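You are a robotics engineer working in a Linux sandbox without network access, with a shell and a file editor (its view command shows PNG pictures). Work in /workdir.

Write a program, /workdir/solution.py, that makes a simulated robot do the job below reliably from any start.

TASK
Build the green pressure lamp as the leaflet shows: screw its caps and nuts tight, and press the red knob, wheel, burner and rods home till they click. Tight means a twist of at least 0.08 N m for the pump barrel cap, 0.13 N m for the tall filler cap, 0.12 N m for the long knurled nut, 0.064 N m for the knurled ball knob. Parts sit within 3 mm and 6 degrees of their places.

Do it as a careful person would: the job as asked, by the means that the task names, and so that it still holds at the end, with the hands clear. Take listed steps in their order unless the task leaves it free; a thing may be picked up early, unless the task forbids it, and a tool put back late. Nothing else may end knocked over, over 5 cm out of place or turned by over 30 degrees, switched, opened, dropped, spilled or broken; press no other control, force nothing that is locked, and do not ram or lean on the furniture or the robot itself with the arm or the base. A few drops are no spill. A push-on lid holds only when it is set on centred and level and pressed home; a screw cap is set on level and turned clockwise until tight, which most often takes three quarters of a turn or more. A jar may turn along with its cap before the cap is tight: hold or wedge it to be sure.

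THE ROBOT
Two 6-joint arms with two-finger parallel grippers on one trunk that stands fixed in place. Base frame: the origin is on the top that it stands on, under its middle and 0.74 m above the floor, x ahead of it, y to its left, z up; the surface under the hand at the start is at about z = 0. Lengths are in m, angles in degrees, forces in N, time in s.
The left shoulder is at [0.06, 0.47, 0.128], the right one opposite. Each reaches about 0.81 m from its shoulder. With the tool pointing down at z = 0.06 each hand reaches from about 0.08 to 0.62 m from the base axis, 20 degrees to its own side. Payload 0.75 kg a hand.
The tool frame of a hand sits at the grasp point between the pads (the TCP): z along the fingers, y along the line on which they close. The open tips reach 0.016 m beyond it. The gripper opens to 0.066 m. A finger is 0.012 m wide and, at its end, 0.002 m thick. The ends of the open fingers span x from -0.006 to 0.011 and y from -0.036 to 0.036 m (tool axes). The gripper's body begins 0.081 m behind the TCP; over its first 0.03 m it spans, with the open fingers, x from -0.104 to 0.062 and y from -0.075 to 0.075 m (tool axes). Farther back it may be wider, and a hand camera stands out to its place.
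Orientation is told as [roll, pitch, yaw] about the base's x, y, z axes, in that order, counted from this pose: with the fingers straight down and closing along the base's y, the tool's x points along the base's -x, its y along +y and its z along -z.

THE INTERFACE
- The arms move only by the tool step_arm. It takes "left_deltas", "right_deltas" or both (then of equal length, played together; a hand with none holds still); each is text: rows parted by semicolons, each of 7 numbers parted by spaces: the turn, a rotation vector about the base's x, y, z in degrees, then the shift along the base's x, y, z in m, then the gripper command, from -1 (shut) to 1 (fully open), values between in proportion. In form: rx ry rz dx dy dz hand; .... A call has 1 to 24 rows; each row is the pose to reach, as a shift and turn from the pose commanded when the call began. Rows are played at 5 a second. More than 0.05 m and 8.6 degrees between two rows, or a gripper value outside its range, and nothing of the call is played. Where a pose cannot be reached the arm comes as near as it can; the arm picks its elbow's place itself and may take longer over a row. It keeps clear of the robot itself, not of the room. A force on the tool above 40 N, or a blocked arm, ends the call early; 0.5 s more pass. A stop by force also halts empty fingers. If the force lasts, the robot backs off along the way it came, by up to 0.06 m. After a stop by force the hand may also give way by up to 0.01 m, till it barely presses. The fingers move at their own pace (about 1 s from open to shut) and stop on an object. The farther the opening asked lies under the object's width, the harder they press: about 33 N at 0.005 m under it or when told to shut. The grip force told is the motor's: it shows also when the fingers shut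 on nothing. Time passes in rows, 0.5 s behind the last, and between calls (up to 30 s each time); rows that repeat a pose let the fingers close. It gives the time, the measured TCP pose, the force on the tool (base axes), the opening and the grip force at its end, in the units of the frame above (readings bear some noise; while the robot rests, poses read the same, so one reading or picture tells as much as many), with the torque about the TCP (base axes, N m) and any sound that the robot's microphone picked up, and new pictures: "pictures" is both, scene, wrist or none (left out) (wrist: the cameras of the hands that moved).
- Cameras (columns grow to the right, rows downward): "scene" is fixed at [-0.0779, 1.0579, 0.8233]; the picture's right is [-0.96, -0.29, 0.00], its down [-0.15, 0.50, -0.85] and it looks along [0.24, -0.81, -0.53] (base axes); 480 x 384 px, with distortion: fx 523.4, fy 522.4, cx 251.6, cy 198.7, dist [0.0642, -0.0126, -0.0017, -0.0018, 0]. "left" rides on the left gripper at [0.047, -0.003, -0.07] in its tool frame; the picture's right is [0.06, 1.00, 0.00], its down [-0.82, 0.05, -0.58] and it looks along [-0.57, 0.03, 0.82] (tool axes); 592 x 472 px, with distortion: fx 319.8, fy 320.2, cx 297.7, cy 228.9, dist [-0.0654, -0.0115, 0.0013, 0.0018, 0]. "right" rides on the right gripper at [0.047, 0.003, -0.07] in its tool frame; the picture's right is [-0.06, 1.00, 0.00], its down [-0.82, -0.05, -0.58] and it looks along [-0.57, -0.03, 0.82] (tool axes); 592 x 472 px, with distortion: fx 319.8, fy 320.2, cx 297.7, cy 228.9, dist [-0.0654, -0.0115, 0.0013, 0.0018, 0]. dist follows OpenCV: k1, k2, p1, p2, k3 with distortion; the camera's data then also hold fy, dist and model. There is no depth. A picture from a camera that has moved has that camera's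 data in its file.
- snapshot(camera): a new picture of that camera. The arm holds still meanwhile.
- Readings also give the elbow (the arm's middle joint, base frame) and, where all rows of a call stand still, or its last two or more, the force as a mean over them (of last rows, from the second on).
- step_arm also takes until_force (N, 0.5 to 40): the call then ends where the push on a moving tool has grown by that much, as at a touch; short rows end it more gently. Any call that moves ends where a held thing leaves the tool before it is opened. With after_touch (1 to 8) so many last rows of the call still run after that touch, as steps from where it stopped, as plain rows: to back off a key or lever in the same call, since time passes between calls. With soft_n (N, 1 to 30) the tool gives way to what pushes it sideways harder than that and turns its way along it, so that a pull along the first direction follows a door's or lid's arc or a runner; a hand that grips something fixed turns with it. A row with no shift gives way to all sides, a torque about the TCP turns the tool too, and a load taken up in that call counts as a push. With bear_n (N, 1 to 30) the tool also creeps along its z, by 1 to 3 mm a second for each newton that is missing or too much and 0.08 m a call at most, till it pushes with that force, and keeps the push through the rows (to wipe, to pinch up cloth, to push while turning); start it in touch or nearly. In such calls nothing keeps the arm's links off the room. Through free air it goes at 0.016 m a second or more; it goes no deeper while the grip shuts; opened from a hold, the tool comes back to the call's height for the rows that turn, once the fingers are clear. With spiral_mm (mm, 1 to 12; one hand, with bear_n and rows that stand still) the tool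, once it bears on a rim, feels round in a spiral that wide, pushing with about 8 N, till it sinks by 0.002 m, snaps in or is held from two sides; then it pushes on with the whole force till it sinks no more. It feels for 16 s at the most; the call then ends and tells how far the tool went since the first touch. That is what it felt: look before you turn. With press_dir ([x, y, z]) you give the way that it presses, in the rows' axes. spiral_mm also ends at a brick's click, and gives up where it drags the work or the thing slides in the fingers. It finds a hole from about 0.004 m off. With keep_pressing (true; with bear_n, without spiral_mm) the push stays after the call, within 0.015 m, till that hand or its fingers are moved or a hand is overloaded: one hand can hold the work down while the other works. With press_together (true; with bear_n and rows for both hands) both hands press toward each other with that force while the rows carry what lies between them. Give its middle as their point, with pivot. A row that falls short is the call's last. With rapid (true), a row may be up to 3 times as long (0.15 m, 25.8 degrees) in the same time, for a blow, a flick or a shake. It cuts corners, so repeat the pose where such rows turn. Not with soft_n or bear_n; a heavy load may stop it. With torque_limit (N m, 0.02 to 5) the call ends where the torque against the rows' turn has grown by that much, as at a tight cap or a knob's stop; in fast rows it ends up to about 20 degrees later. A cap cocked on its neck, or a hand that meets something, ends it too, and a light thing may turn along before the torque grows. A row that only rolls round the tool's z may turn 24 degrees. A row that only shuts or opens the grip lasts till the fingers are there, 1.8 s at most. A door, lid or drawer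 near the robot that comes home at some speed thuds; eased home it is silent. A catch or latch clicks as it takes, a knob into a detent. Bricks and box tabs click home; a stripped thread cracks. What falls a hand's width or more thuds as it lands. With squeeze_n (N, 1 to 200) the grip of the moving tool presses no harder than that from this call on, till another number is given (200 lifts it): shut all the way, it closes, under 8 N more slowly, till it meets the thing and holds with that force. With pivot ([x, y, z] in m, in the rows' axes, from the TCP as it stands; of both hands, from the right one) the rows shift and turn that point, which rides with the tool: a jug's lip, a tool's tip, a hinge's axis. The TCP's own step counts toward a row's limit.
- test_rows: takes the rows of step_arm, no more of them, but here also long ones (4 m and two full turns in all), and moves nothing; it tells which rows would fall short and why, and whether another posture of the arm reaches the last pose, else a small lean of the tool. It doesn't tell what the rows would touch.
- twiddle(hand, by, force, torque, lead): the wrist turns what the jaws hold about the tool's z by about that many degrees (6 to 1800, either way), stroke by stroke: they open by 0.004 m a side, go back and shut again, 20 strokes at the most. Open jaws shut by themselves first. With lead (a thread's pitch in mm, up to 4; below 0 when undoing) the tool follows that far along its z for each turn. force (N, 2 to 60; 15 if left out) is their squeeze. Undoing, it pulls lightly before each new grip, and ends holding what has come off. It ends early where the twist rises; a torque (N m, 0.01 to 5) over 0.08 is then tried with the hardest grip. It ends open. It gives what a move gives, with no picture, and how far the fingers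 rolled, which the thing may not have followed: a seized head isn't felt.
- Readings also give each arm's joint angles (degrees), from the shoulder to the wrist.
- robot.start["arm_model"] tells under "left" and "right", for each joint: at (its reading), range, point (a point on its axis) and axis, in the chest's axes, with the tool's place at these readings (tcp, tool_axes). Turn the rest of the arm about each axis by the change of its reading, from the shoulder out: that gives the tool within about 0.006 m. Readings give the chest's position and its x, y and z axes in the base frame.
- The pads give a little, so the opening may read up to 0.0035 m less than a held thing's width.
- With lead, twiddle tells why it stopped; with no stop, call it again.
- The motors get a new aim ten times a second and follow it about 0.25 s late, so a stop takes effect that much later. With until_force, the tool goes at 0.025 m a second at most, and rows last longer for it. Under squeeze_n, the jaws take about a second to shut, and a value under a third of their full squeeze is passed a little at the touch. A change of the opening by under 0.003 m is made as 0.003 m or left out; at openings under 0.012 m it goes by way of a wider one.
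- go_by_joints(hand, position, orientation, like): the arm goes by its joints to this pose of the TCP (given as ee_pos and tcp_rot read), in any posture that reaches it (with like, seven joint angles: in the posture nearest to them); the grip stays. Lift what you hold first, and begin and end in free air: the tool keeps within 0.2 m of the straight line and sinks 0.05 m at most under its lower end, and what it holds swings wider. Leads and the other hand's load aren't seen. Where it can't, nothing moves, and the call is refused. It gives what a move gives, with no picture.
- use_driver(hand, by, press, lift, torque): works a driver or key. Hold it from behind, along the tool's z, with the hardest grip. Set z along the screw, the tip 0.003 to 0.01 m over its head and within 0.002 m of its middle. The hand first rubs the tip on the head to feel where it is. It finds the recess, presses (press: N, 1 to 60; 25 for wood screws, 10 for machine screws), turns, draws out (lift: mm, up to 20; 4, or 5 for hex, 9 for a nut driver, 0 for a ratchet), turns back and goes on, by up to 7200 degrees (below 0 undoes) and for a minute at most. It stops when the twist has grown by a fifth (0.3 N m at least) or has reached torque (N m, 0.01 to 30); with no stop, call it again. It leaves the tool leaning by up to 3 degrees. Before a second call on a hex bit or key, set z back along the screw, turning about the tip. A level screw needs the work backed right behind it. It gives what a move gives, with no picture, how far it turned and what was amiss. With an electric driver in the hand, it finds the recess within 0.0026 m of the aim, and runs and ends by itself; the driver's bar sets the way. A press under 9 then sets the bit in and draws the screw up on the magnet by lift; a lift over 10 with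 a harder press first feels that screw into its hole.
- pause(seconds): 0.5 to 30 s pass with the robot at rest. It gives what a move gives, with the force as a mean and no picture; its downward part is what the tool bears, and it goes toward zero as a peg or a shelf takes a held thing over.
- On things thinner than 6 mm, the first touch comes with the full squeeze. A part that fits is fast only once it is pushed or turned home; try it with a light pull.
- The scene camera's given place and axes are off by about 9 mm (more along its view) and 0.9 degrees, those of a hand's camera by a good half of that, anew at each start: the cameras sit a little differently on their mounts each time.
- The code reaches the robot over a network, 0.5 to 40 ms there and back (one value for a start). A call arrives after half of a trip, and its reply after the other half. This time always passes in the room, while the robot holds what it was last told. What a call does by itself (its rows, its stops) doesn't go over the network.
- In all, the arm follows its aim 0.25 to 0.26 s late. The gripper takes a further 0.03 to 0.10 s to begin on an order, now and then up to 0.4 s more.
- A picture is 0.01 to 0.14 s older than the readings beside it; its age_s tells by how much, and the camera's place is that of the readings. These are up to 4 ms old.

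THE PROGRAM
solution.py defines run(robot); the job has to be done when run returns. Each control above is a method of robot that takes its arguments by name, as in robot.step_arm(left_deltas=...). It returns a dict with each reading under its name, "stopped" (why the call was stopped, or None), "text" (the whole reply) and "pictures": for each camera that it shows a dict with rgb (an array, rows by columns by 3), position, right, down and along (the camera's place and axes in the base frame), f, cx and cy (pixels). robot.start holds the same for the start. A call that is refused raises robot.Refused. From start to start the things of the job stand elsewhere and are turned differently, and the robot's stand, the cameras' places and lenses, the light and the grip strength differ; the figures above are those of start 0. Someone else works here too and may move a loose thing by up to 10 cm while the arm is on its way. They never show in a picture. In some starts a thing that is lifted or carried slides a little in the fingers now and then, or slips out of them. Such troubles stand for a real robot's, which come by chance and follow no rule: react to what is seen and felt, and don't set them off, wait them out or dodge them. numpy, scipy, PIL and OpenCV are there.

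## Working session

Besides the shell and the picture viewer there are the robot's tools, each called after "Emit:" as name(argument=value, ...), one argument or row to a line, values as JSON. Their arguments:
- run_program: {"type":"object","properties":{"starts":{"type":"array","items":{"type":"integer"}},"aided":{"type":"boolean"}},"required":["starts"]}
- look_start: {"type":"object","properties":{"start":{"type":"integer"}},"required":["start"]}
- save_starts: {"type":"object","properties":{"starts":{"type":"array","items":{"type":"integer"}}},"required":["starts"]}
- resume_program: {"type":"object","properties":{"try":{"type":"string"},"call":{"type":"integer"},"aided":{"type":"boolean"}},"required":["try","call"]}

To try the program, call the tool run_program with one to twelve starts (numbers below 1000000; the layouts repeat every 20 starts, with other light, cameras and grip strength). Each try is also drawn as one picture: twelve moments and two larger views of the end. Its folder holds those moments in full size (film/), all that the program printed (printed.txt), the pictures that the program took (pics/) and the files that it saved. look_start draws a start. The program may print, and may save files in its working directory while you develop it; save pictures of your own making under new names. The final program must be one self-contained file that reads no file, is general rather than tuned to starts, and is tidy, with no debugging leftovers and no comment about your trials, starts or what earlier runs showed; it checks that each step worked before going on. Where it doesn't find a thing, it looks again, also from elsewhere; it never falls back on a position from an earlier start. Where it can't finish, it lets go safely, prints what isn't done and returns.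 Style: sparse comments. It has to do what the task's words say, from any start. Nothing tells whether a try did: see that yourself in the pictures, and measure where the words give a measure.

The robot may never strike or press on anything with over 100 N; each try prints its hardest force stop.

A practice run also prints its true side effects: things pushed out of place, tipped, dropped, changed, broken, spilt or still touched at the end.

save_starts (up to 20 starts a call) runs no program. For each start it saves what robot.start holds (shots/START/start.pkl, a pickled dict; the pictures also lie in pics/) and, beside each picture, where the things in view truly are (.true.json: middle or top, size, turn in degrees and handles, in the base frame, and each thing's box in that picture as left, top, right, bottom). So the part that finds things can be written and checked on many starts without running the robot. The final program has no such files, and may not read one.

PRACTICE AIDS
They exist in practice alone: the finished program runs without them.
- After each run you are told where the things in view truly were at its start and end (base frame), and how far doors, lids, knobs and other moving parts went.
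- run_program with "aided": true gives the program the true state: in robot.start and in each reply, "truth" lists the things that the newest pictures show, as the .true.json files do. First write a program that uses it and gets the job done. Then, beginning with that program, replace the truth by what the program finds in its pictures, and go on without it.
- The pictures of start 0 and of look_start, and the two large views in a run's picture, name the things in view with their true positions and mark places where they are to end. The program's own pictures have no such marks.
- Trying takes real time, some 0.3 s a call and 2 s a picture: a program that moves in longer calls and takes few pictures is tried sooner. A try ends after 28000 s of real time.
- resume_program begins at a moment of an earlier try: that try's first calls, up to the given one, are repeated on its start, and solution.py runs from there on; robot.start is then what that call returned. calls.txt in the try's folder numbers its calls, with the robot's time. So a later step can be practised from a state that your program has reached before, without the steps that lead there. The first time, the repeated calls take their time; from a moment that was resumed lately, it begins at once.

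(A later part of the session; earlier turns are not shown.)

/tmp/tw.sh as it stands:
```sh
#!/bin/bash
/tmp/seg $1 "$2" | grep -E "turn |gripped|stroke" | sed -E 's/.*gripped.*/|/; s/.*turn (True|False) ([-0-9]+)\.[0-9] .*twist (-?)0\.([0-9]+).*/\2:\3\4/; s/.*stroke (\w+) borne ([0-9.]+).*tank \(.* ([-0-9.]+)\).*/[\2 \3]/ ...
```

Emit:
run_program(
  starts=[104,105,106,107,108,109,110,112,113,116,117,120],
  aided=true,
)

```text
start 104: the program ran to its end; ended at 2471 s after 2458 calls; force stops 0; side effects: none; picture: runs/019_start104/film.png
truly, at the start (base frame, m): leather-cupped plunger middle [0.35, -0.395, 0.045], turned -90.0 degrees; fuel strainer middle [0.382, -0.301, 0.023], turned 48.0 degrees; perforated collar middle [0.25, 0.07, 0.035], turned -153.0 degrees; burner plate middle [0.47, 0.095, 0.029], turned -90.0 degrees; brass heat baffle middle [0.305, 0.182, 0.027], turned -90.0 degrees; straight generator middle [0.35, -0.335, 0.057], turned -90.0 degrees; clean glass globe middle [0.48, -0.25, 0.062], turned -90.0 degrees; frame top ring middle [0.47, 0.25, 0.027], turned -90.0 degrees; green enamel hood middle [0.5, -0.405, 0.039], turned -94.0 degrees; pump barrel cap middle [0.275, -0.363, 0.019], turned -90.0 degrees; red pump knob middle [0.275, -0.414, 0.02], turned -90.0 degrees; tall filler cap middle [0.311, -0.308, 0.023], turned -176.0 degrees; black valve handwheel middle [0.275, -0.465, 0.019], turned -90.0 degrees; long knurled nut middle [0.241, -0.114, 0.022], turned 142.0 degrees; twin-mantle burner middle [0.359, -0.214, 0.034], turned 115.0 degrees; frame rod middle [0.265, 0.26, 0.059], turned -90.0 degrees
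truly, at the end (base frame, m): perforated collar middle [0.359, -0.081, 0.099], turned -158.0 degrees; burner plate middle [0.357, -0.082, 0.128], turned -92.0 degrees; brass heat baffle middle [0.357, -0.082, 0.13], turned -92.0 degrees; clean glass globe middle [0.357, -0.081, 0.175], turned -32.0 degrees; frame top ring middle [0.358, -0.081, 0.215], turned -3.0 degrees; green enamel hood middle [0.357, -0.082, 0.244], turned -108.0 degrees; pump barrel cap middle [0.355, -0.139, 0.087], turned -94.0 degrees; red pump knob middle [0.355, -0.139, 0.106], turned 105.0 degrees; tall filler cap middle [0.36, -0.023, 0.092], turned -68.0 degrees; black valve handwheel middle [0.299, -0.079, 0.095], turned -60.0 degrees; long knurled nut middle [0.33, -0.08, 0.142], turned -88.0 degrees; twin-mantle burner middle [0.344, -0.081, 0.204], turned -92.0 degrees; frame rod middle [0.317, -0.038, 0.172], turned -33.0 degrees; frame rod middle [0.401, -0.042, 0.172], turned -48.0 degrees; frame rod middle [0.314, -0.122, 0.172], turned 35.0 degrees; frame rod middle [0.398, -0.126, 0.172], turned -46.0 degrees
nut: the right arm was stopped on its way

start 105: the program ran to its end; ended at 2366 s after 2335 calls; force stops 0; side effects: none; picture: runs/019_start105/film.png
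truly, at the start (base frame, m): leather-cupped plunger middle [0.3, -0.345, 0.045], turned -90.0 degrees; fuel strainer middle [0.312, -0.43, 0.023], turned 78.0 degrees; perforated collar middle [0.255, 0.125, 0.035], turned -90.0 degrees; burner plate middle [0.42, 0.145, 0.029], turned -90.0 degrees; brass heat baffle middle [0.255, 0.232, 0.027], turned -90.0 degrees; straight generator middle [0.3, -0.285, 0.057], turned -90.0 degrees; clean glass globe middle [0.457, -0.1, 0.062], turned 99.0 degrees; frame top ring middle [0.42, 0.3, 0.027], turned -90.0 degrees; green enamel hood middle [0.461, -0.369, 0.039], turned 62.0 degrees; pump barrel cap middle [0.218, -0.362, 0.019], turned -145.0 degrees; red pump knob middle [0.266, -0.354, 0.02], turned -35.0 degrees; tall filler cap middle [0.225, -0.262, 0.023], turned -90.0 degrees; black valve handwheel middle [0.225, -0.415, 0.019], turned -90.0 degrees; long knurled nut middle [0.125, -0.139, 0.011], turned 122.0 degrees; twin-mantle burner middle [0.33, -0.164, 0.032], turned 54.0 degrees; frame rod middle [0.215, 0.31, 0.059], turned -90.0 degrees
truly, at the end (base frame, m): perforated collar middle [0.307, -0.029, 0.099], turned -18.0 degrees; burner plate middle [0.307, -0.028, 0.128], turned -96.0 degrees; brass heat baffle middle [0.307, -0.028, 0.13], turned -96.0 degrees; clean glass globe middle [0.308, -0.028, 0.175], turned 121.0 degrees; frame top ring middle [0.308, -0.03, 0.215], turned 174.0 degrees; green enamel hood middle [0.308, -0.028, 0.244], turned 43.0 degrees; pump barrel cap middle [0.301, -0.086, 0.087], turned 121.0 degrees; red pump knob middle [0.301, -0.086, 0.106], turned -132.0 degrees; tall filler cap middle [0.313, 0.03, 0.092], turned -151.0 degrees; black valve handwheel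 middle [0.25, -0.022, 0.095], turned -83.0 degrees; long knurled nut middle [0.281, -0.025, 0.142], turned -108.0 degrees; twin-mantle burner middle [0.294, -0.026, 0.204], turned -97.0 degrees; frame rod middle [0.27, 0.018, 0.172], turned -22.0 degrees; frame rod middle [0.353, 0.009, 0.172], turned -21.0 degrees; frame rod middle [0.261, -0.066, 0.172], turned 25.0 degrees; frame rod middle [0.345, -0.074, 0.172], turned 6.0 degrees

start 106: the program ran to its end; ended at 2578 s after 2532 calls; force stops 0; side effects: none; picture: runs/019_start106/film.png
truly, at the start (base frame, m): leather-cupped plunger middle [0.35, -0.345, 0.045], turned -90.0 degrees; fuel strainer middle [0.316, -0.334, 0.023], turned -81.0 degrees; perforated collar middle [0.26, 0.127, 0.035], turned 23.0 degrees; burner plate middle [0.47, 0.145, 0.029], turned -90.0 degrees; brass heat baffle middle [0.305, 0.232, 0.027], turned -90.0 degrees; straight generator middle [0.35, -0.285, 0.057], turned -90.0 degrees; clean glass globe middle [0.504, -0.192, 0.062], turned 9.0 degrees; frame top ring middle [0.47, 0.3, 0.027], turned -90.0 degrees; green enamel hood middle [0.47, -0.355, 0.039], turned -90.0 degrees; pump barrel cap middle [0.275, -0.313, 0.019], turned -90.0 degrees; red pump knob middle [0.275, -0.364, 0.02], turned -90.0 degrees; tall filler cap middle [0.275, -0.262, 0.023], turned -90.0 degrees; black valve handwheel middle [0.286, -0.418, 0.019], turned -123.0 degrees; long knurled nut middle [0.176, -0.284, 0.011], turned -22.0 degrees; twin-mantle burner middle [0.31, -0.201, 0.032], turned -175.0 degrees; frame rod middle [0.265, 0.31, 0.059], turned -90.0 degrees
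truly, at the end (base frame, m): perforated collar middle [0.363, -0.024, 0.099], turned 98.0 degrees; burner plate middle [0.364, -0.025, 0.128], turned -90.0 degrees; brass heat baffle middle [0.363, -0.025, 0.13], turned -91.0 degrees; straight generator middle [0.336, -0.025, 0.169], turned -120.0 degrees; clean glass globe middle [0.365, -0.025, 0.175], turned 75.0 degrees; frame top ring middle [0.365, -0.024, 0.215], turned -90.0 degrees; green enamel hood middle [0.364, -0.025, 0.244], turned -122.0 degrees; pump barrel cap middle [0.363, -0.083, 0.087], turned -136.0 degrees; red pump knob middle [0.363, -0.083, 0.106], turned -149.0 degrees; tall filler cap middle [0.363, 0.033, 0.092], turned 48.0 degrees; black valve handwheel middle [0.305, -0.025, 0.095], turned 175.0 degrees; long knurled nut middle [0.336, -0.025, 0.142], turned -104.0 degrees; twin-mantle burner middle [0.35, -0.025, 0.204], turned -90.0 degrees; frame rod middle [0.321, 0.017, 0.172], turned -31.0 degrees; frame rod middle [0.406, 0.018, 0.172], turned -16.0 degrees; frame rod middle [0.322, -0.067, 0.172], turned 13.0 degrees
strainer: the strainer is not where it was

start 107: the program ran to its end; ended at 2237 s after 2248 calls; force stops 0; side effects: none; picture: runs/019_start107/film.png
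truly, at the start (base frame, m): leather-cupped plunger middle [0.3, -0.395, 0.045], turned -90.0 degrees; fuel strainer middle [0.268, -0.303, 0.023], turned 150.0 degrees; perforated collar middle [0.184, 0.071, 0.035], turned 162.0 degrees; burner plate middle [0.42, 0.095, 0.029], turned -90.0 degrees; brass heat baffle middle [0.255, 0.182, 0.027], turned -90.0 degrees; straight generator middle [0.3, -0.335, 0.057], turned -90.0 degrees; clean glass globe middle [0.456, -0.154, 0.062], turned 176.0 degrees; frame top ring middle [0.42, 0.25, 0.027], turned -90.0 degrees; green enamel hood middle [0.42, -0.405, 0.039], turned -90.0 degrees; pump barrel cap middle [0.257, -0.368, 0.019], turned -110.0 degrees; red pump knob middle [0.225, -0.414, 0.02], turned -90.0 degrees; tall filler cap middle [0.225, -0.312, 0.023], turned -90.0 degrees; black valve handwheel middle [0.225, -0.465, 0.019], turned -90.0 degrees; long knurled nut middle [0.123, -0.217, 0.011], turned 88.0 degrees; twin-mantle burner middle [0.3, -0.226, 0.033], turned 109.0 degrees; frame rod middle [0.215, 0.26, 0.059], turned -90.0 degrees
truly, at the end (base frame, m): perforated collar middle [0.305, -0.079, 0.099], turned 153.0 degrees; burner plate middle [0.305, -0.08, 0.128], turned -89.0 degrees; brass heat baffle middle [0.305, -0.08, 0.13], turned -89.0 degrees; clean glass globe middle [0.305, -0.08, 0.175], turned -138.0 degrees; frame top ring middle [0.304, -0.08, 0.215], turned -179.0 degrees; green enamel hood middle [0.305, -0.08, 0.244], turned -105.0 degrees; pump barrel cap middle [0.305, -0.137, 0.087], turned -108.0 degrees; red pump knob middle [0.306, -0.137, 0.106], turned -169.0 degrees; tall filler cap middle [0.305, -0.021, 0.092], turned -10.0 degrees; black valve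 handwheel middle [0.247, -0.08, 0.095], turned -32.0 degrees; long knurled nut middle [0.278, -0.079, 0.142], turned -125.0 degrees; twin-mantle burner middle [0.292, -0.079, 0.204], turned -91.0 degrees; frame rod middle [0.263, -0.039, 0.172], turned -60.0 degrees; frame rod middle [0.347, -0.037, 0.172], turned -15.0 degrees; frame rod middle [0.264, -0.123, 0.172], turned -45.0 degrees; frame rod middle [0.348, -0.121, 0.172], turned 1.0 degrees

start 108: the program ran to its end; ended at 2233 s after 2241 calls; force stops 0; side effects: none; picture: runs/019_start108/film.png
truly, at the start (base frame, m): leather-cupped plunger middle [0.3, -0.345, 0.045], turned -90.0 degrees; fuel strainer middle [0.275, -0.421, 0.023], turned 33.0 degrees; perforated collar middle [0.255, 0.125, 0.035], turned -90.0 degrees; burner plate middle [0.42, 0.145, 0.029], turned -90.0 degrees; brass heat baffle middle [0.255, 0.232, 0.027], turned -90.0 degrees; straight generator middle [0.3, -0.285, 0.057], turned -90.0 degrees; clean glass globe middle [0.412, -0.188, 0.062], turned 102.0 degrees; frame top ring middle [0.42, 0.3, 0.027], turned -90.0 degrees; green enamel hood middle [0.445, -0.379, 0.039], turned -155.0 degrees; pump barrel cap middle [0.264, -0.362, 0.019], turned 2.0 degrees; red pump knob middle [0.244, -0.313, 0.02], turned 135.0 degrees; tall filler cap middle [0.225, -0.262, 0.023], turned -90.0 degrees; black valve handwheel middle [0.225, -0.415, 0.019], turned -90.0 degrees; long knurled nut middle [0.196, -0.208, 0.022], turned -170.0 degrees; twin-mantle burner middle [0.292, -0.2, 0.094], turned -90.0 degrees; frame rod middle [0.215, 0.31, 0.059], turned -90.0 degrees
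truly, at the end (base frame, m): perforated collar middle [0.313, -0.026, 0.099], turned -11.0 degrees; burner plate middle [0.312, -0.026, 0.128], turned -87.0 degrees; brass heat baffle middle [0.312, -0.026, 0.13], turned -88.0 degrees; clean glass globe middle [0.313, -0.027, 0.175], turned 57.0 degrees; frame top ring middle [0.312, -0.026, 0.215], turned 93.0 degrees; green enamel hood middle [0.313, -0.027, 0.244], turned -167.0 degrees; pump barrel cap middle [0.315, -0.084, 0.087], turned -82.0 degrees; red pump knob middle [0.316, -0.084, 0.106], turned 115.0 degrees; tall filler cap middle [0.309, 0.032, 0.092], turned -81.0 degrees; black valve handwheel middle [0.254, -0.029, 0.095], turned -86.0 degrees; long knurled nut middle [0.285, -0.028, 0.142], turned -107.0 degrees; twin-mantle burner middle [0.299, -0.026, 0.204], turned -89.0 degrees; frame rod middle [0.268, 0.014, 0.172], turned -12.0 degrees; frame rod middle [0.352, 0.018, 0.172], turned -12.0 degrees; frame rod middle [0.272, -0.07, 0.172], turned 17.0 degrees; frame rod middle [0.356, -0.066, 0.172], turned -28.0 degrees

start 109: the program ran to its end; ended at 819 s after 783 calls; force stops 0; side effects: none; picture: runs/019_start109/film.png
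truly, at the start (base frame, m): leather-cupped plunger middle [0.3, -0.345, 0.045], turned -90.0 degrees; fuel strainer middle [0.236, -0.368, 0.023], turned 166.0 degrees; perforated collar middle [0.255, 0.125, 0.035], turned -90.0 degrees; burner plate middle [0.42, 0.145, 0.029], turned -90.0 degrees; brass heat baffle middle [0.255, 0.232, 0.027], turned -90.0 degrees; straight generator middle [0.3, -0.285, 0.057], turned -90.0 degrees; clean glass globe middle [0.4, -0.204, 0.062], turned 178.0 degrees; frame top ring middle [0.42, 0.3, 0.027], turned -90.0 degrees; green enamel hood middle [0.463, -0.368, 0.039], turned 67.0 degrees; pump barrel cap middle [0.225, -0.313, 0.019], turned -90.0 degrees; red pump knob middle [0.266, -0.31, 0.02], turned 107.0 degrees; tall filler cap middle [0.343, -0.3, 0.023], turned -153.0 degrees; black valve handwheel middle [0.225, -0.415, 0.019], turned -90.0 degrees; long knurled nut middle [0.132, -0.097, 0.011], turned 46.0 degrees; twin-mantle burner middle [0.283, -0.215, 0.032], turned -115.0 degrees; frame rod middle [0.215, 0.31, 0.059], turned -90.0 degrees
truly, at the end (base frame, m): perforated collar middle [0.255, 0.125, 0.035], turned -90.0 degrees; burner plate middle [0.42, 0.145, 0.029], turned -90.0 degrees; brass heat baffle middle [0.255, 0.232, 0.027], turned -90.0 degrees; straight generator middle [0.3, -0.285, 0.057], turned -90.0 degrees; clean glass globe middle [0.4, -0.204, 0.062], turned 178.0 degrees; frame top ring middle [0.42, 0.3, 0.027], turned -90.0 degrees; green enamel hood middle [0.463, -0.368, 0.039], turned 66.0 degrees; pump barrel cap middle [0.356, -0.064, 0.087], turned -82.0 degrees; red pump knob middle [0.356, -0.064, 0.106], turned -150.0 degrees; tall filler cap middle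 [0.266, 0.008, 0.092], turned -115.0 degrees; black valve handwheel middle [0.275, -0.073, 0.095], turned -100.0 degrees; long knurled nut middle [0.132, -0.097, 0.011], turned 46.0 degrees; twin-mantle burner middle [0.283, -0.215, 0.032], turned -115.0 degrees; frame rod middle [0.215, 0.31, 0.059], turned -90.0 degrees; frame rod middle [0.248, 0.355, 0.059], turned -90.0 degrees; frame rod middle [0.281, 0.31, 0.059], turned -90.0 degrees
filler cap: the filler cap is not between the fingers
filler cap: the filler cap is not between the fingers
filler cap: the filler cap is not between the fingers
filler cap: the filler cap is not between the fingers
filler cap: the fingers do not get round the filler cap
filler cap: the filler cap is not between the fingers

start 110: the program ran to its end; ended at 2380 s after 2365 calls; force stops 0; side effects: none; picture: runs/019_start110/film.png
truly, at the start (base frame, m): leather-cupped plunger middle [0.3, -0.345, 0.045], turned -90.0 degrees; fuel strainer middle [0.268, -0.391, 0.023], turned 115.0 degrees; perforated collar middle [0.265, 0.135, 0.035], turned -179.0 degrees; burner plate middle [0.42, 0.145, 0.029], turned -90.0 degrees; brass heat baffle middle [0.255, 0.232, 0.027], turned -90.0 degrees; straight generator middle [0.3, -0.285, 0.057], turned -90.0 degrees; clean glass globe middle [0.456, -0.151, 0.062], turned -84.0 degrees; frame top ring middle [0.42, 0.3, 0.027], turned -90.0 degrees; green enamel hood middle [0.404, -0.409, 0.039], turned 96.0 degrees; pump barrel cap middle [0.225, -0.313, 0.019], turned -90.0 degrees; red pump knob middle [0.225, -0.364, 0.02], turned -90.0 degrees; tall filler cap middle [0.405, -0.286, 0.023], turned -43.0 degrees; black valve handwheel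 middle [0.225, -0.415, 0.019], turned -90.0 degrees; long knurled nut middle [0.147, -0.199, 0.011], turned -26.0 degrees; twin-mantle burner middle [0.264, -0.196, 0.032], turned -158.0 degrees; frame rod middle [0.314, 0.355, 0.059], turned -90.0 degrees
truly, at the end (base frame, m): perforated collar middle [0.308, -0.031, 0.099], turned -106.0 degrees; burner plate middle [0.308, -0.031, 0.128], turned -93.0 degrees; brass heat baffle middle [0.307, -0.03, 0.13], turned -94.0 degrees; clean glass globe middle [0.308, -0.031, 0.175], turned -129.0 degrees; frame top ring middle [0.307, -0.031, 0.215], turned 87.0 degrees; green enamel hood middle [0.308, -0.03, 0.244], turned 81.0 degrees; pump barrel cap middle [0.304, -0.088, 0.087], turned -120.0 degrees; red pump knob middle [0.304, -0.088, 0.106], turned -137.0 degrees; tall filler cap middle [0.311, 0.028, 0.092], turned 108.0 degrees; black valve handwheel middle [0.249, -0.027, 0.095], turned -89.0 degrees; long knurled nut middle [0.28, -0.028, 0.142], turned -104.0 degrees; twin-mantle burner middle [0.294, -0.029, 0.204], turned -95.0 degrees; frame rod middle [0.267, 0.013, 0.172], turned -48.0 degrees; frame rod middle [0.351, 0.009, 0.172], turned -18.0 degrees; frame rod middle [0.263, -0.071, 0.172], turned -2.0 degrees; frame rod middle [0.348, -0.075, 0.172], turned -35.0 degrees
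wheel: the wheel is not where it was

start 112: the program ran to its end; ended at 2379 s after 2316 calls; force stops 0; side effects: none; picture: runs/019_start112/film.png
truly, at the start (base frame, m): leather-cupped plunger middle [0.3, -0.345, 0.045], turned -90.0 degrees; fuel strainer middle [0.284, -0.38, 0.023], turned -129.0 degrees; perforated collar middle [0.298, 0.119, 0.035], turned 86.0 degrees; burner plate middle [0.42, 0.145, 0.029], turned -90.0 degrees; brass heat baffle middle [0.255, 0.232, 0.027], turned -90.0 degrees; straight generator middle [0.3, -0.285, 0.057], turned -90.0 degrees; clean glass globe middle [0.433, -0.218, 0.062], turned -78.0 degrees; frame top ring middle [0.42, 0.3, 0.027], turned -90.0 degrees; green enamel hood middle [0.413, -0.389, 0.039], turned 127.0 degrees; pump barrel cap middle [0.225, -0.313, 0.019], turned -90.0 degrees; red pump knob middle [0.265, -0.295, 0.02], turned -99.0 degrees; tall filler cap middle [0.225, -0.262, 0.023], turned -90.0 degrees; black valve handwheel middle [0.211, -0.394, 0.019], turned -6.0 degrees; long knurled nut middle [0.181, -0.124, 0.022], turned 69.0 degrees; twin-mantle burner middle [0.288, -0.18, 0.032], turned 103.0 degrees; frame rod middle [0.215, 0.31, 0.059], turned -90.0 degrees
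truly, at the end (base frame, m): perforated collar middle [0.307, -0.028, 0.099], turned 134.0 degrees; burner plate middle [0.308, -0.028, 0.128], turned -88.0 degrees; brass heat baffle middle [0.307, -0.028, 0.13], turned -89.0 degrees; straight generator middle [0.28, -0.029, 0.169], turned -134.0 degrees; clean glass globe middle [0.308, -0.028, 0.175], turned -119.0 degrees; frame top ring middle [0.308, -0.028, 0.215], turned 92.0 degrees; green enamel hood middle [0.307, -0.029, 0.244], turned -81.0 degrees; pump barrel cap middle [0.309, -0.086, 0.087], turned -118.0 degrees; red pump knob middle [0.308, -0.086, 0.106], turned 49.0 degrees; black valve handwheel middle [0.249, -0.03, 0.095], turned -2.0 degrees; long knurled nut middle [0.28, -0.029, 0.142], turned 176.0 degrees; twin-mantle burner middle [0.294, -0.029, 0.204], turned -88.0 degrees; frame rod middle [0.264, 0.013, 0.172], turned -13.0 degrees; frame rod middle [0.349, 0.015, 0.172], turned -28.0 degrees; frame rod middle [0.267, -0.071, 0.172], turned 17.0 degrees; frame rod middle [0.351, -0.069, 0.172], turned 73.0 degrees

start 113: the program ran to its end; ended at 2721 s after 2769 calls; force stops 0; side effects: none; picture: runs/019_start113/film.png
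truly, at the start (base frame, m): leather-cupped plunger middle [0.35, -0.345, 0.045], turned -90.0 degrees; fuel strainer middle [0.35, -0.405, 0.025], turned -90.0 degrees; perforated collar middle [0.268, 0.134, 0.035], turned 80.0 degrees; burner plate middle [0.47, 0.145, 0.029], turned -90.0 degrees; brass heat baffle middle [0.305, 0.232, 0.027], turned -90.0 degrees; straight generator middle [0.35, -0.285, 0.057], turned -90.0 degrees; clean glass globe middle [0.48, -0.2, 0.062], turned -90.0 degrees; frame top ring middle [0.47, 0.3, 0.027], turned -90.0 degrees; green enamel hood middle [0.484, -0.366, 0.039], turned -9.0 degrees; pump barrel cap middle [0.275, -0.313, 0.019], turned -90.0 degrees; red pump knob middle [0.382, -0.274, 0.02], turned 33.0 degrees; tall filler cap middle [0.275, -0.262, 0.023], turned -90.0 degrees; black valve handwheel middle [0.293, -0.419, 0.019], turned -109.0 degrees; long knurled nut middle [0.203, -0.16, 0.01], turned -175.0 degrees; twin-mantle burner middle [0.319, -0.188, 0.032], turned 124.0 degrees; frame rod middle [0.265, 0.31, 0.059], turned -90.0 degrees
truly, at the end (base frame, m): perforated collar middle [0.359, -0.034, 0.099], turned 145.0 degrees; burner plate middle [0.359, -0.033, 0.128], turned -98.0 degrees; brass heat baffle middle [0.359, -0.033, 0.13], turned -99.0 degrees; clean glass globe middle [0.36, -0.033, 0.175], turned -39.0 degrees; frame top ring middle [0.36, -0.033, 0.215], turned 172.0 degrees; green enamel hood middle [0.359, -0.033, 0.244], turned -35.0 degrees; pump barrel cap middle [0.35, -0.09, 0.087], turned -156.0 degrees; red pump knob middle [0.35, -0.09, 0.106], turned -80.0 degrees; tall filler cap middle [0.368, 0.025, 0.092], turned -178.0 degrees; black valve handwheel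 middle [0.302, -0.024, 0.095], turned -178.0 degrees; long knurled nut middle [0.332, -0.028, 0.142], turned 109.0 degrees; twin-mantle burner middle [0.346, -0.03, 0.204], turned -101.0 degrees; frame rod middle [0.324, 0.015, 0.172], turned -24.0 degrees; frame rod middle [0.407, 0.003, 0.172], turned -9.0 degrees; frame rod middle [0.312, -0.068, 0.172], turned -10.0 degrees; frame rod middle [0.395, -0.08, 0.172], turned -29.0 degrees

start 116: the program ran to its end; ended at 2143 s after 2324 calls; force stops 0; side effects: none; picture: runs/019_start116/film.png
truly, at the start (base frame, m): leather-cupped plunger middle [0.3, -0.345, 0.045], turned -90.0 degrees; fuel strainer middle [0.275, -0.412, 0.023], turned -124.0 degrees; perforated collar middle [0.255, 0.125, 0.035], turned -90.0 degrees; burner plate middle [0.42, 0.145, 0.029], turned -90.0 degrees; brass heat baffle middle [0.255, 0.232, 0.027], turned -90.0 degrees; straight generator middle [0.3, -0.285, 0.057], turned -90.0 degrees; clean glass globe middle [0.447, -0.213, 0.062], turned 158.0 degrees; frame top ring middle [0.42, 0.3, 0.027], turned -90.0 degrees; green enamel hood middle [0.42, -0.355, 0.039], turned -90.0 degrees; pump barrel cap middle [0.225, -0.313, 0.019], turned -90.0 degrees; red pump knob middle [0.225, -0.364, 0.02], turned -90.0 degrees; tall filler cap middle [0.225, -0.262, 0.023], turned -90.0 degrees; black valve handwheel middle [0.218, -0.43, 0.019], turned -2.0 degrees; long knurled nut middle [0.143, -0.173, 0.011], turned 19.0 degrees; twin-mantle burner middle [0.292, -0.2, 0.094], turned -90.0 degrees; frame rod middle [0.215, 0.31, 0.059], turned -90.0 degrees
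truly, at the end (base frame, m): perforated collar middle [0.314, -0.031, 0.099], turned -38.0 degrees; burner plate middle [0.314, -0.032, 0.128], turned -108.0 degrees; brass heat baffle middle [0.313, -0.032, 0.13], turned -108.0 degrees; straight generator middle [0.288, -0.023, 0.169], turned -152.0 degrees; clean glass globe middle [0.447, -0.213, 0.062], turned 158.0 degrees; frame top ring middle [0.42, 0.3, 0.027], turned -90.0 degrees; green enamel hood middle [0.42, -0.355, 0.039], turned -90.0 degrees; pump barrel cap middle [0.294, -0.087, 0.087], turned -168.0 degrees; red pump knob middle [0.294, -0.087, 0.106], turned -155.0 degrees; tall filler cap middle [0.332, 0.023, 0.092], turned -121.0 degrees; black valve handwheel middle [0.258, -0.013, 0.095], turned -17.0 degrees; long knurled nut middle [0.288, -0.023, 0.142], turned -131.0 degrees; twin-mantle burner middle [0.301, -0.027, 0.204], turned -113.0 degrees; frame rod middle [0.215, 0.31, 0.059], turned -90.0 degrees; frame rod middle [0.449, 0.098, 0.016], turned -79.0 degrees; frame rod middle [0.261, -0.058, 0.172], turned 145.0 degrees
rod 1: the rod 1 is not where it was
rod 2: the rod 2 does not go on
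rod 3: the rod 3 is not between the fingers
rod 3: the rod 3 does not go on
rod 3: the rod 3 does not go on
rod 3: the rod 3 does not go on

start 117: the program ran to its end; ended at 2212 s after 2206 calls; force stops 0; side effects: none; picture: runs/019_start117/film.png
truly, at the start (base frame, m): leather-cupped plunger middle [0.3, -0.345, 0.045], turned -90.0 degrees; fuel strainer middle [0.336, -0.322, 0.023], turned -35.0 degrees; perforated collar middle [0.288, 0.131, 0.035], turned 83.0 degrees; burner plate middle [0.42, 0.145, 0.029], turned -90.0 degrees; brass heat baffle middle [0.255, 0.232, 0.027], turned -90.0 degrees; straight generator middle [0.3, -0.285, 0.057], turned -90.0 degrees; clean glass globe middle [0.43, -0.2, 0.062], turned -90.0 degrees; frame top ring middle [0.42, 0.3, 0.027], turned -90.0 degrees; green enamel hood middle [0.461, -0.371, 0.039], turned 43.0 degrees; pump barrel cap middle [0.225, -0.313, 0.019], turned -90.0 degrees; red pump knob middle [0.225, -0.364, 0.02], turned -90.0 degrees; tall filler cap middle [0.225, -0.262, 0.023], turned -90.0 degrees; black valve handwheel middle [0.244, -0.415, 0.019], turned 99.0 degrees; long knurled nut middle [0.158, -0.291, 0.011], turned 135.0 degrees; twin-mantle burner middle [0.292, -0.2, 0.094], turned -90.0 degrees; frame rod middle [0.215, 0.31, 0.059], turned -90.0 degrees
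truly, at the end (base frame, m): perforated collar middle [0.314, -0.024, 0.099], turned 151.0 degrees; burner plate middle [0.314, -0.025, 0.128], turned -84.0 degrees; brass heat baffle middle [0.313, -0.024, 0.13], turned -85.0 degrees; straight generator middle [0.286, -0.026, 0.169], turned -130.0 degrees; clean glass globe middle [0.314, -0.025, 0.175], turned -129.0 degrees; frame top ring middle [0.313, -0.026, 0.215], turned 96.0 degrees; green enamel hood middle [0.314, -0.024, 0.244], turned 34.0 degrees; pump barrel cap middle [0.319, -0.082, 0.087], turned -131.0 degrees; red pump knob middle [0.319, -0.082, 0.106], turned -130.0 degrees; tall filler cap middle [0.308, 0.034, 0.092], turned -94.0 degrees; black valve handwheel middle [0.256, -0.03, 0.095], turned 100.0 degrees; long knurled nut middle [0.286, -0.027, 0.142], turned -52.0 degrees; twin-mantle burner middle [0.3, -0.025, 0.204], turned -87.0 degrees; frame rod middle [0.352, 0.021, 0.172], turned -25.0 degrees; frame rod middle [0.276, -0.071, 0.172], turned 21.0 degrees; frame rod middle [0.36, -0.063, 0.172], turned 73.0 degrees

start 120: the program ran to its end; ended at 2412 s after 2280 calls; force stops 0; side effects: none; picture: runs/019_start120/film.png
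truly, at the start (base frame, m): leather-cupped plunger middle [0.3, -0.345, 0.045], turned -90.0 degrees; fuel strainer middle [0.265, -0.359, 0.023], turned 176.0 degrees; perforated collar middle [0.229, 0.117, 0.035], turned 16.0 degrees; burner plate middle [0.42, 0.145, 0.029], turned -90.0 degrees; brass heat baffle middle [0.255, 0.232, 0.027], turned -90.0 degrees; straight generator middle [0.3, -0.285, 0.057], turned -90.0 degrees; clean glass globe middle [0.43, -0.2, 0.062], turned -90.0 degrees; frame top ring middle [0.42, 0.3, 0.027], turned -90.0 degrees; green enamel hood middle [0.471, -0.37, 0.039], turned 122.0 degrees; pump barrel cap middle [0.263, -0.3, 0.019], turned 107.0 degrees; red pump knob middle [0.356, -0.407, 0.02], turned 177.0 degrees; tall filler cap middle [0.207, -0.263, 0.023], turned -112.0 degrees; black valve handwheel middle [0.225, -0.415, 0.019], turned -90.0 degrees; long knurled nut middle [0.154, -0.115, 0.011], turned -84.0 degrees; twin-mantle burner middle [0.324, -0.168, 0.032], turned -130.0 degrees; frame rod middle [0.248, 0.355, 0.059], turned -90.0 degrees
truly, at the end (base frame, m): perforated collar middle [0.313, -0.026, 0.099], turned 95.0 degrees; burner plate middle [0.314, -0.025, 0.128], turned -85.0 degrees; brass heat baffle middle [0.312, -0.025, 0.13], turned -85.0 degrees; straight generator middle [0.286, -0.027, 0.169], turned -129.0 degrees; clean glass globe middle [0.315, -0.025, 0.175], turned -127.0 degrees; frame top ring middle [0.314, -0.025, 0.215], turned 96.0 degrees; green enamel hood middle [0.314, -0.025, 0.244], turned 109.0 degrees; pump barrel cap middle [0.318, -0.082, 0.087], turned 138.0 degrees; red pump knob middle [0.318, -0.083, 0.106], turned 65.0 degrees; tall filler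 cap middle [0.308, 0.033, 0.092], turned 89.0 degrees; black valve handwheel middle [0.255, -0.03, 0.095], turned -82.0 degrees; long knurled nut middle [0.286, -0.027, 0.142], turned -106.0 degrees; twin-mantle burner middle [0.3, -0.026, 0.204], turned -87.0 degrees; frame rod middle [0.268, 0.013, 0.172], turned -55.0 degrees; frame rod middle [0.352, 0.021, 0.172], turned -26.0 degrees; frame rod middle [0.275, -0.071, 0.172], turned 24.0 degrees
```

```bash
cd /workdir; for s in 104 105 106 107 108 110 112 113 117 120; do echo "$s: $(R=019 /tmp/tw.sh $s ball 420)"; R=019 /tmp/seg $s ball | grep -E "RESULT|widened|TROUBLE" | cut -c1-200;  R=019 /tmp/seg $s ball | grep stroke | sed -n '1p;$p' | cut -c1-140; done
```

```text
104:  0:-07 | 17:-04 | 19:01 20:04 22:03 23:05 25:08 26:05 28:01 45:-03 [0.07 -1.9] 0:-03 | 17:00 | 19:04 20:04 22:04 23:01 25:06 45:-02 [0.04 -2.0] 0:-05 | 17:-01 | 19:04 20:04 22:05 23:02 25:08 26:03 28:07 45:02 [0.05 -2.1] 0:-08 | 17:-01 | 19:03 20:08 22:05 23:06 25:03 26:03 45:02 [0.06 -1.9] 0:-07 | 17:03 | 19:04 20:13 22:14 23:12 25:13 26:11 28:11 [0.13 -2.6] 0:-03 | 17:03 | 19:13 20:15 22:09 23:19 25:29 [0.24 -3.1] 
2451/2457    widened 42.8 [np.float64(2.4906598227201626), np.float64(4.1059405475854875), np.float64(6.037219091564432), np.float64(8.02704309156443)]
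2454/2459 RESULT ball True 534s (-0.2 0.3 259.6|-1.2 1.9 -90.9) []
2062/2009    stroke False borne 0.00 (-0.4 -0.2 265.4|0.9 1.9 -91.1) tank (-2.2 -0.2 12.3|-0.0 0.1 -0.6) []
2450/2451    stroke True borne 0.24 (-0.1 0.3 259.6|-1.2 1.6 -90.9) tank (-3.2 -2.3 12.3|-0.0 0.1 -3.1) []
105: 4 [0.04 -25.0] 0:-04 | 17:03 | 19:10 20:04 22:08 23:12 25:08 26:08 28:04 [0.10 -24.9] 0:-04 | 17:03 | 19:05 20:09 22:06 23:07 25:10 26:09 28:07 [0.10 -25.0] 0:-05 | 17:-03 | 19:04 20:04 22:06 23:02 25:07 45:03 [0.05 -25.0] 0:-07 | 17:-01 | 19:06 20:01 22:06 23:03 25:06 45:04 [0.05 -24.9] 0:-05 | 17:-03 | 19:05 20:12 22:09 23:11 25:11 26:05 28:04 [0.11 -24.9] 0:-03 | 17:03 | 19:13 20:14 22:11 23:18 25:17 [0.18 -24.9] 
2327/2347    widened 42.8 [np.float64(1.9828353088340387), np.float64(3.97265930883404), np.float64(5.962483308834038), np.float64(7.241085377160462)]
2330/2349 RESULT ball True 611s (-0.4 0.3 259.6|2.2 0.9 -90.1) []
1903/1836    stroke False borne 0.00 (-0.5 0.8 265.3|1.6 1.6 -90.1) tank (-2.4 1.2 12.2|-0.0 0.2 -5.6) []
2326/2342    stroke True borne 0.18 (-0.4 0.4 259.6|2.4 0.8 -90.1) tank (-2.9 1.7 12.2|-0.0 0.1 -24.9) []
106:  | 30:-02 [0.00 -0.0] 0:-00 | 30:02 [0.00 0.0] 0:-04 | 30:03 [0.00 0.2] 0:-05 | 30:05 [0.00 0.1] 0:-06 | 30:-02 [0.00 0.1] 0:-08 | 30:07 [0.00 -0.0] 0:-04 | 30:05 [0.00 -0.0] 0:-03 | 30:03 [0.00 0.1] 0:-04 | 30:01 [0.00 -0.1] 0:-07 | 30:08 [0.00 -0.2] 0:-08 | 30:01 [0.00 -0.2] 0:-06 | 10:-01 | 11:07 13:07 14:10 16:14 17:12 19:15 20:10 [0.13 -0.0] 0:-04 | 10:-03 | 11:07 13:14 14:11 16:12 17:08 19:12 20:16 [0.14 -0.1] 
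2525/2566    widened 43.5 [np.float64(1.3850507465340791), np.float64(3.374874746534081), np.float64(5.36469874653408), np.float64(7.354522746534078)]
2528/2567 RESULT ball True 680s (-0.6 -0.5 260.7|0.5 0.2 -59.8) []
1993/1976    stroke False borne 0.00 (-0.5 -0.7 265.4|-0.4 1.3 -60.4) tank (2.5 5.1 12.3|-0.0 0.1 0.6) []
2524/2562    stroke True borne 0.14 (-0.7 -0.5 260.8|0.0 0.2 -59.9) tank (2.9 5.1 12.3|-0.0 0.1 -0.1) []
107: 07 | 60:-00 [0.00 -0.0] 0:-06 | 25:-04 | 26:04 28:04 29:05 31:07 32:06 60:-05 [0.06 -0.0] 0:-04 | 25:-00 | 26:01 28:06 29:05 31:06 32:04 60:-05 [0.06 -0.0] 0:-07 | 25:02 | 26:01 28:04 29:01 31:03 32:06 60:-03 [0.05 -0.0] 0:-02 | 25:-01 | 26:02 28:02 29:02 31:01 32:03 60:02 [0.02 -0.0] 0:-05 | 25:05 | 26:09 28:04 29:10 31:08 32:12 34:13 35:11 [0.13 -0.1] 0:-09 | 25:05 | 26:15 28:13 29:09 31:14 32:12 34:23 [0.17 -0.1] 
2241/2224    widened 42.6 [np.float64(2.7311989754178225), np.float64(4.721022975417824), np.float64(6.710846975417822), np.float64(8.700670975417822)]
2244/2226 RESULT ball True 438s (-0.6 0.4 259.6|-1.6 1.7 -105.6) []
1942/1869    stroke False borne 0.00 (-0.3 0.3 265.5|-0.3 1.4 -105.7) tank (-5.1 0.9 12.2|-0.0 0.1 0.2) []
2240/2220    stroke True borne 0.17 (-0.6 0.3 259.5|-1.6 1.5 -105.7) tank (-5.5 0.6 12.2|-0.0 0.1 -0.1) []
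108: 11 [0.09 3.8] 0:-05 | 17:01 | 19:05 20:06 22:05 23:02 25:06 45:02 [0.06 3.9] 0:-04 | 17:06 | 19:04 20:08 22:07 23:02 25:00 26:02 28:01 [0.08 3.9] 0:-06 | 17:03 | 19:-02 20:03 22:01 23:04 25:07 26:05 28:07 45:02 [0.06 3.8] 0:-06 | 17:-03 | 19:01 20:05 22:09 23:08 25:09 26:09 28:10 [0.10 3.7] 0:-03 | 17:-01 | 19:06 20:08 22:07 23:13 25:14 26:11 28:14 [0.13 3.7] 0:-04 | 17:-00 | 19:08 20:13 22:12 23:14 25:17 [0.15 3.6] 
2234/2220    widened 42.4 [np.float64(2.4962070687022653), np.float64(4.4860310687022675), np.float64(6.475855068702266), np.float64(8.465679068702265)]
2237/2221 RESULT ball True 563s (-1.0 -0.2 259.6|-1.9 0.2 -104.4) []
1829/1744    stroke False borne 0.00 (-0.4 -0.1 265.6|-1.3 1.1 -104.2) tank (2.7 3.4 12.2|-0.0 0.1 3.7) []
2233/2216    stroke True borne 0.15 (-1.0 -0.3 259.6|-2.3 -0.5 -104.4) tank (1.9 3.5 12.2|-0.0 0.1 3.6) []
110: 5 -2.8] 0:-05 | 17:03 | 19:07 20:07 22:10 23:08 25:03 26:04 28:08 [0.09 -2.7] 0:-06 | 17:-04 | 19:03 20:08 22:04 23:04 25:07 26:05 45:01 [0.06 -2.8] 0:-07 | 17:-02 | 19:03 20:03 22:06 23:06 25:05 45:04 [0.06 -2.9] 0:-08 | 17:-02 | 19:05 20:06 22:06 23:09 25:03 26:09 28:07 [0.08 -2.9] 0:-06 | 17:01 | 19:05 20:06 22:08 23:05 25:03 26:12 28:06 [0.09 -3.0] 0:-08 | 17:-03 | 19:04 20:05 22:08 23:10 25:15 26:15 [0.15 -3.0] 
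2357/2362    widened 42.8 [np.float64(2.5731182795893996), np.float64(4.562942279589401), np.float64(6.287999537587166), np.float64(6.667628020079806)]
2360/2364 RESULT ball True 579s (-0.5 -0.0 259.5|-0.5 1.8 -59.7) []
1930/1863    stroke False borne 0.00 (-0.3 0.7 265.4|1.1 2.3 -59.9) tank (-3.2 -0.9 12.4|-0.0 0.1 -2.7) []
2356/2357    stroke True borne 0.15 (-0.4 -0.1 259.6|-0.7 1.3 -59.6) tank (-3.0 -0.1 12.4|0.0 0.1 -3.0) []
112: 0 28:08 [0.09 2.5] 0:-07 | 17:-06 | 19:-01 20:03 22:02 23:03 25:04 45:03 [0.03 2.5] 0:-07 | 17:01 | 19:04 20:09 22:10 23:11 25:07 26:06 28:04 [0.10 2.4] 0:-03 | 17:-05 | 19:04 20:05 22:07 23:06 25:11 26:07 28:08 [0.09 2.5] 0:-07 | 17:-03 | 19:04 20:06 22:11 23:09 25:06 26:06 28:09 [0.10 2.4] 0:-06 | 17:-06 | 19:05 20:04 22:03 23:01 25:04 45:03 [0.04 2.3] 0:-06 | 17:01 | 19:05 20:11 22:10 23:15 25:13 26:17 [0.15 2.4] 
2309/2365    widened 42.6 [np.float64(2.0969653211404236), np.float64(4.086789321140425), np.float64(6.076613321140423), np.float64(7.942702775511892)]
2312/2367 RESULT ball True 603s (-0.6 1.1 259.7|2.7 -0.4 -60.1) []
1856/1841    stroke False borne 0.00 (-0.5 0.0 265.3|1.5 1.2 -60.3) tank (-2.5 2.2 12.3|-0.0 0.1 2.3) []
2308/2362    stroke True borne 0.15 (-0.6 0.9 259.7|2.9 -0.7 -60.1) tank (-2.7 0.9 12.3|-0.0 0.1 2.4) []
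113: 19:03 20:07 [0.07 -7.7] 0:-06 | 10:-01 | 11:01 13:04 14:09 16:06 17:09 19:03 20:09 [0.08 -7.5] 0:-05 | 10:-04 | 11:08 13:03 14:05 16:03 17:06 30:06 [0.05 -7.7] 0:-05 | 10:-00 | 11:06 13:06 14:04 16:07 17:06 19:10 20:09 [0.10 -8.0] 0:-06 | 10:-05 | 11:-03 13:03 14:01 16:05 17:07 30:04 [0.06 -8.0] 0:-06 | 10:00 | 11:10 13:09 14:08 16:09 17:09 19:10 20:09 [0.10 -7.9] 0:-08 | 10:-01 | 11:14 13:13 14:12 16:20 [0.16 -7.6] 
2762/2707    widened 42.9 [np.float64(2.2189166688491255), np.float64(4.208740668849127), np.float64(6.198564668849126), np.float64(7.251722187247128)]
2765/2709 RESULT ball True 917s (-0.9 -0.1 259.8|-1.5 -1.5 -59.4) []
1948/1868    stroke False borne 0.00 (-0.7 -0.2 265.8|0.7 1.1 -58.9) tank (-0.6 -3.0 12.2|-0.0 0.1 -8.4) []
2761/2703    stroke True borne 0.16 (-1.0 -0.1 259.9|-1.4 -1.7 -59.4) tank (-1.0 -3.5 12.2|-0.0 0.1 -7.6) []
117: 0:-07 | 45:01 [0.00 5.0] 0:-03 | 45:02 [0.00 5.0] 0:-08 | 45:05 [0.00 5.0] 0:-05 | 45:01 [0.00 5.0] 0:-03 | 45:04 [0.00 5.0] 0:-06 | 45:-02 [0.00 5.0] 0:-05 | 45:00 [0.00 5.0] 0:-06 | 45:04 [0.00 5.0] 0:-06 | 45:05 [0.00 5.0] 0:-07 | 45:-01 [0.00 5.0] 0:-04 | 45:04 [0.00 5.0] 0:-04 | 17:03 | 19:05 20:06 22:07 23:08 25:08 26:10 28:10 [0.10 -26.8] 0:-07 | 17:-02 | 19:08 20:08 22:10 23:09 25:11 26:10 28:11 [0.11 -26.8] 
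2198/2195    widened 43.0 [np.float64(1.7290144450348466), np.float64(3.718838445034849), np.float64(5.708662445034847), np.float64(6.559424188733101)]
2201/2197 RESULT ball True 498s (-0.7 -0.1 260.2|0.2 2.1 -106.6) []
1878/1780    stroke False borne 0.00 (-0.7 0.3 265.4|1.4 1.8 -106.4) tank (3.2 5.6 12.1|-0.1 0.1 5.2) []
2197/2190    stroke True borne 0.11 (-0.7 0.0 260.2|0.2 2.6 -106.6) tank (3.0 5.8 12.1|-0.1 0.1 -26.8) []
120: 5.6] 0:-02 | 45:-00 [0.00 5.7] 0:-09 | 45:05 [0.00 5.7] 0:-08 | 45:00 [0.00 5.7] 0:-04 | 17:00 | 19:02 20:06 22:03 23:07 25:05 45:05 [0.06 5.7] 0:-07 | 17:01 | 19:03 20:05 22:12 23:07 25:06 26:12 28:10 [0.11 5.7] 0:-06 | 17:03 | 19:07 20:08 22:07 23:08 25:04 26:02 28:08 [0.07 5.7] 0:-02 | 17:00 | 19:07 20:05 22:08 23:07 25:09 26:09 28:09 [0.09 5.7] 0:-06 | 17:03 | 19:09 20:09 22:10 23:13 25:11 26:10 28:14 [0.12 5.7] 
2273/2397    widened 42.6 [np.float64(2.5174255158939065), np.float64(4.507249515893908), np.float64(6.497073515893907), np.float64(7.080475443603471)]
2276/2399 RESULT ball True 628s (-1.0 0.6 259.9|0.3 0.6 -104.1) []
1844/1860    stroke False borne 0.00 (-0.7 0.1 265.6|0.0 2.2 -104.2) tank (3.2 5.1 12.3|-0.0 0.1 5.3) []
2272/2392    stroke True borne 0.12 (-1.0 0.5 259.9|0.6 0.4 -104.0) tank (3.2 4.4 12.3|-0.0 0.1 5.7) []
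```

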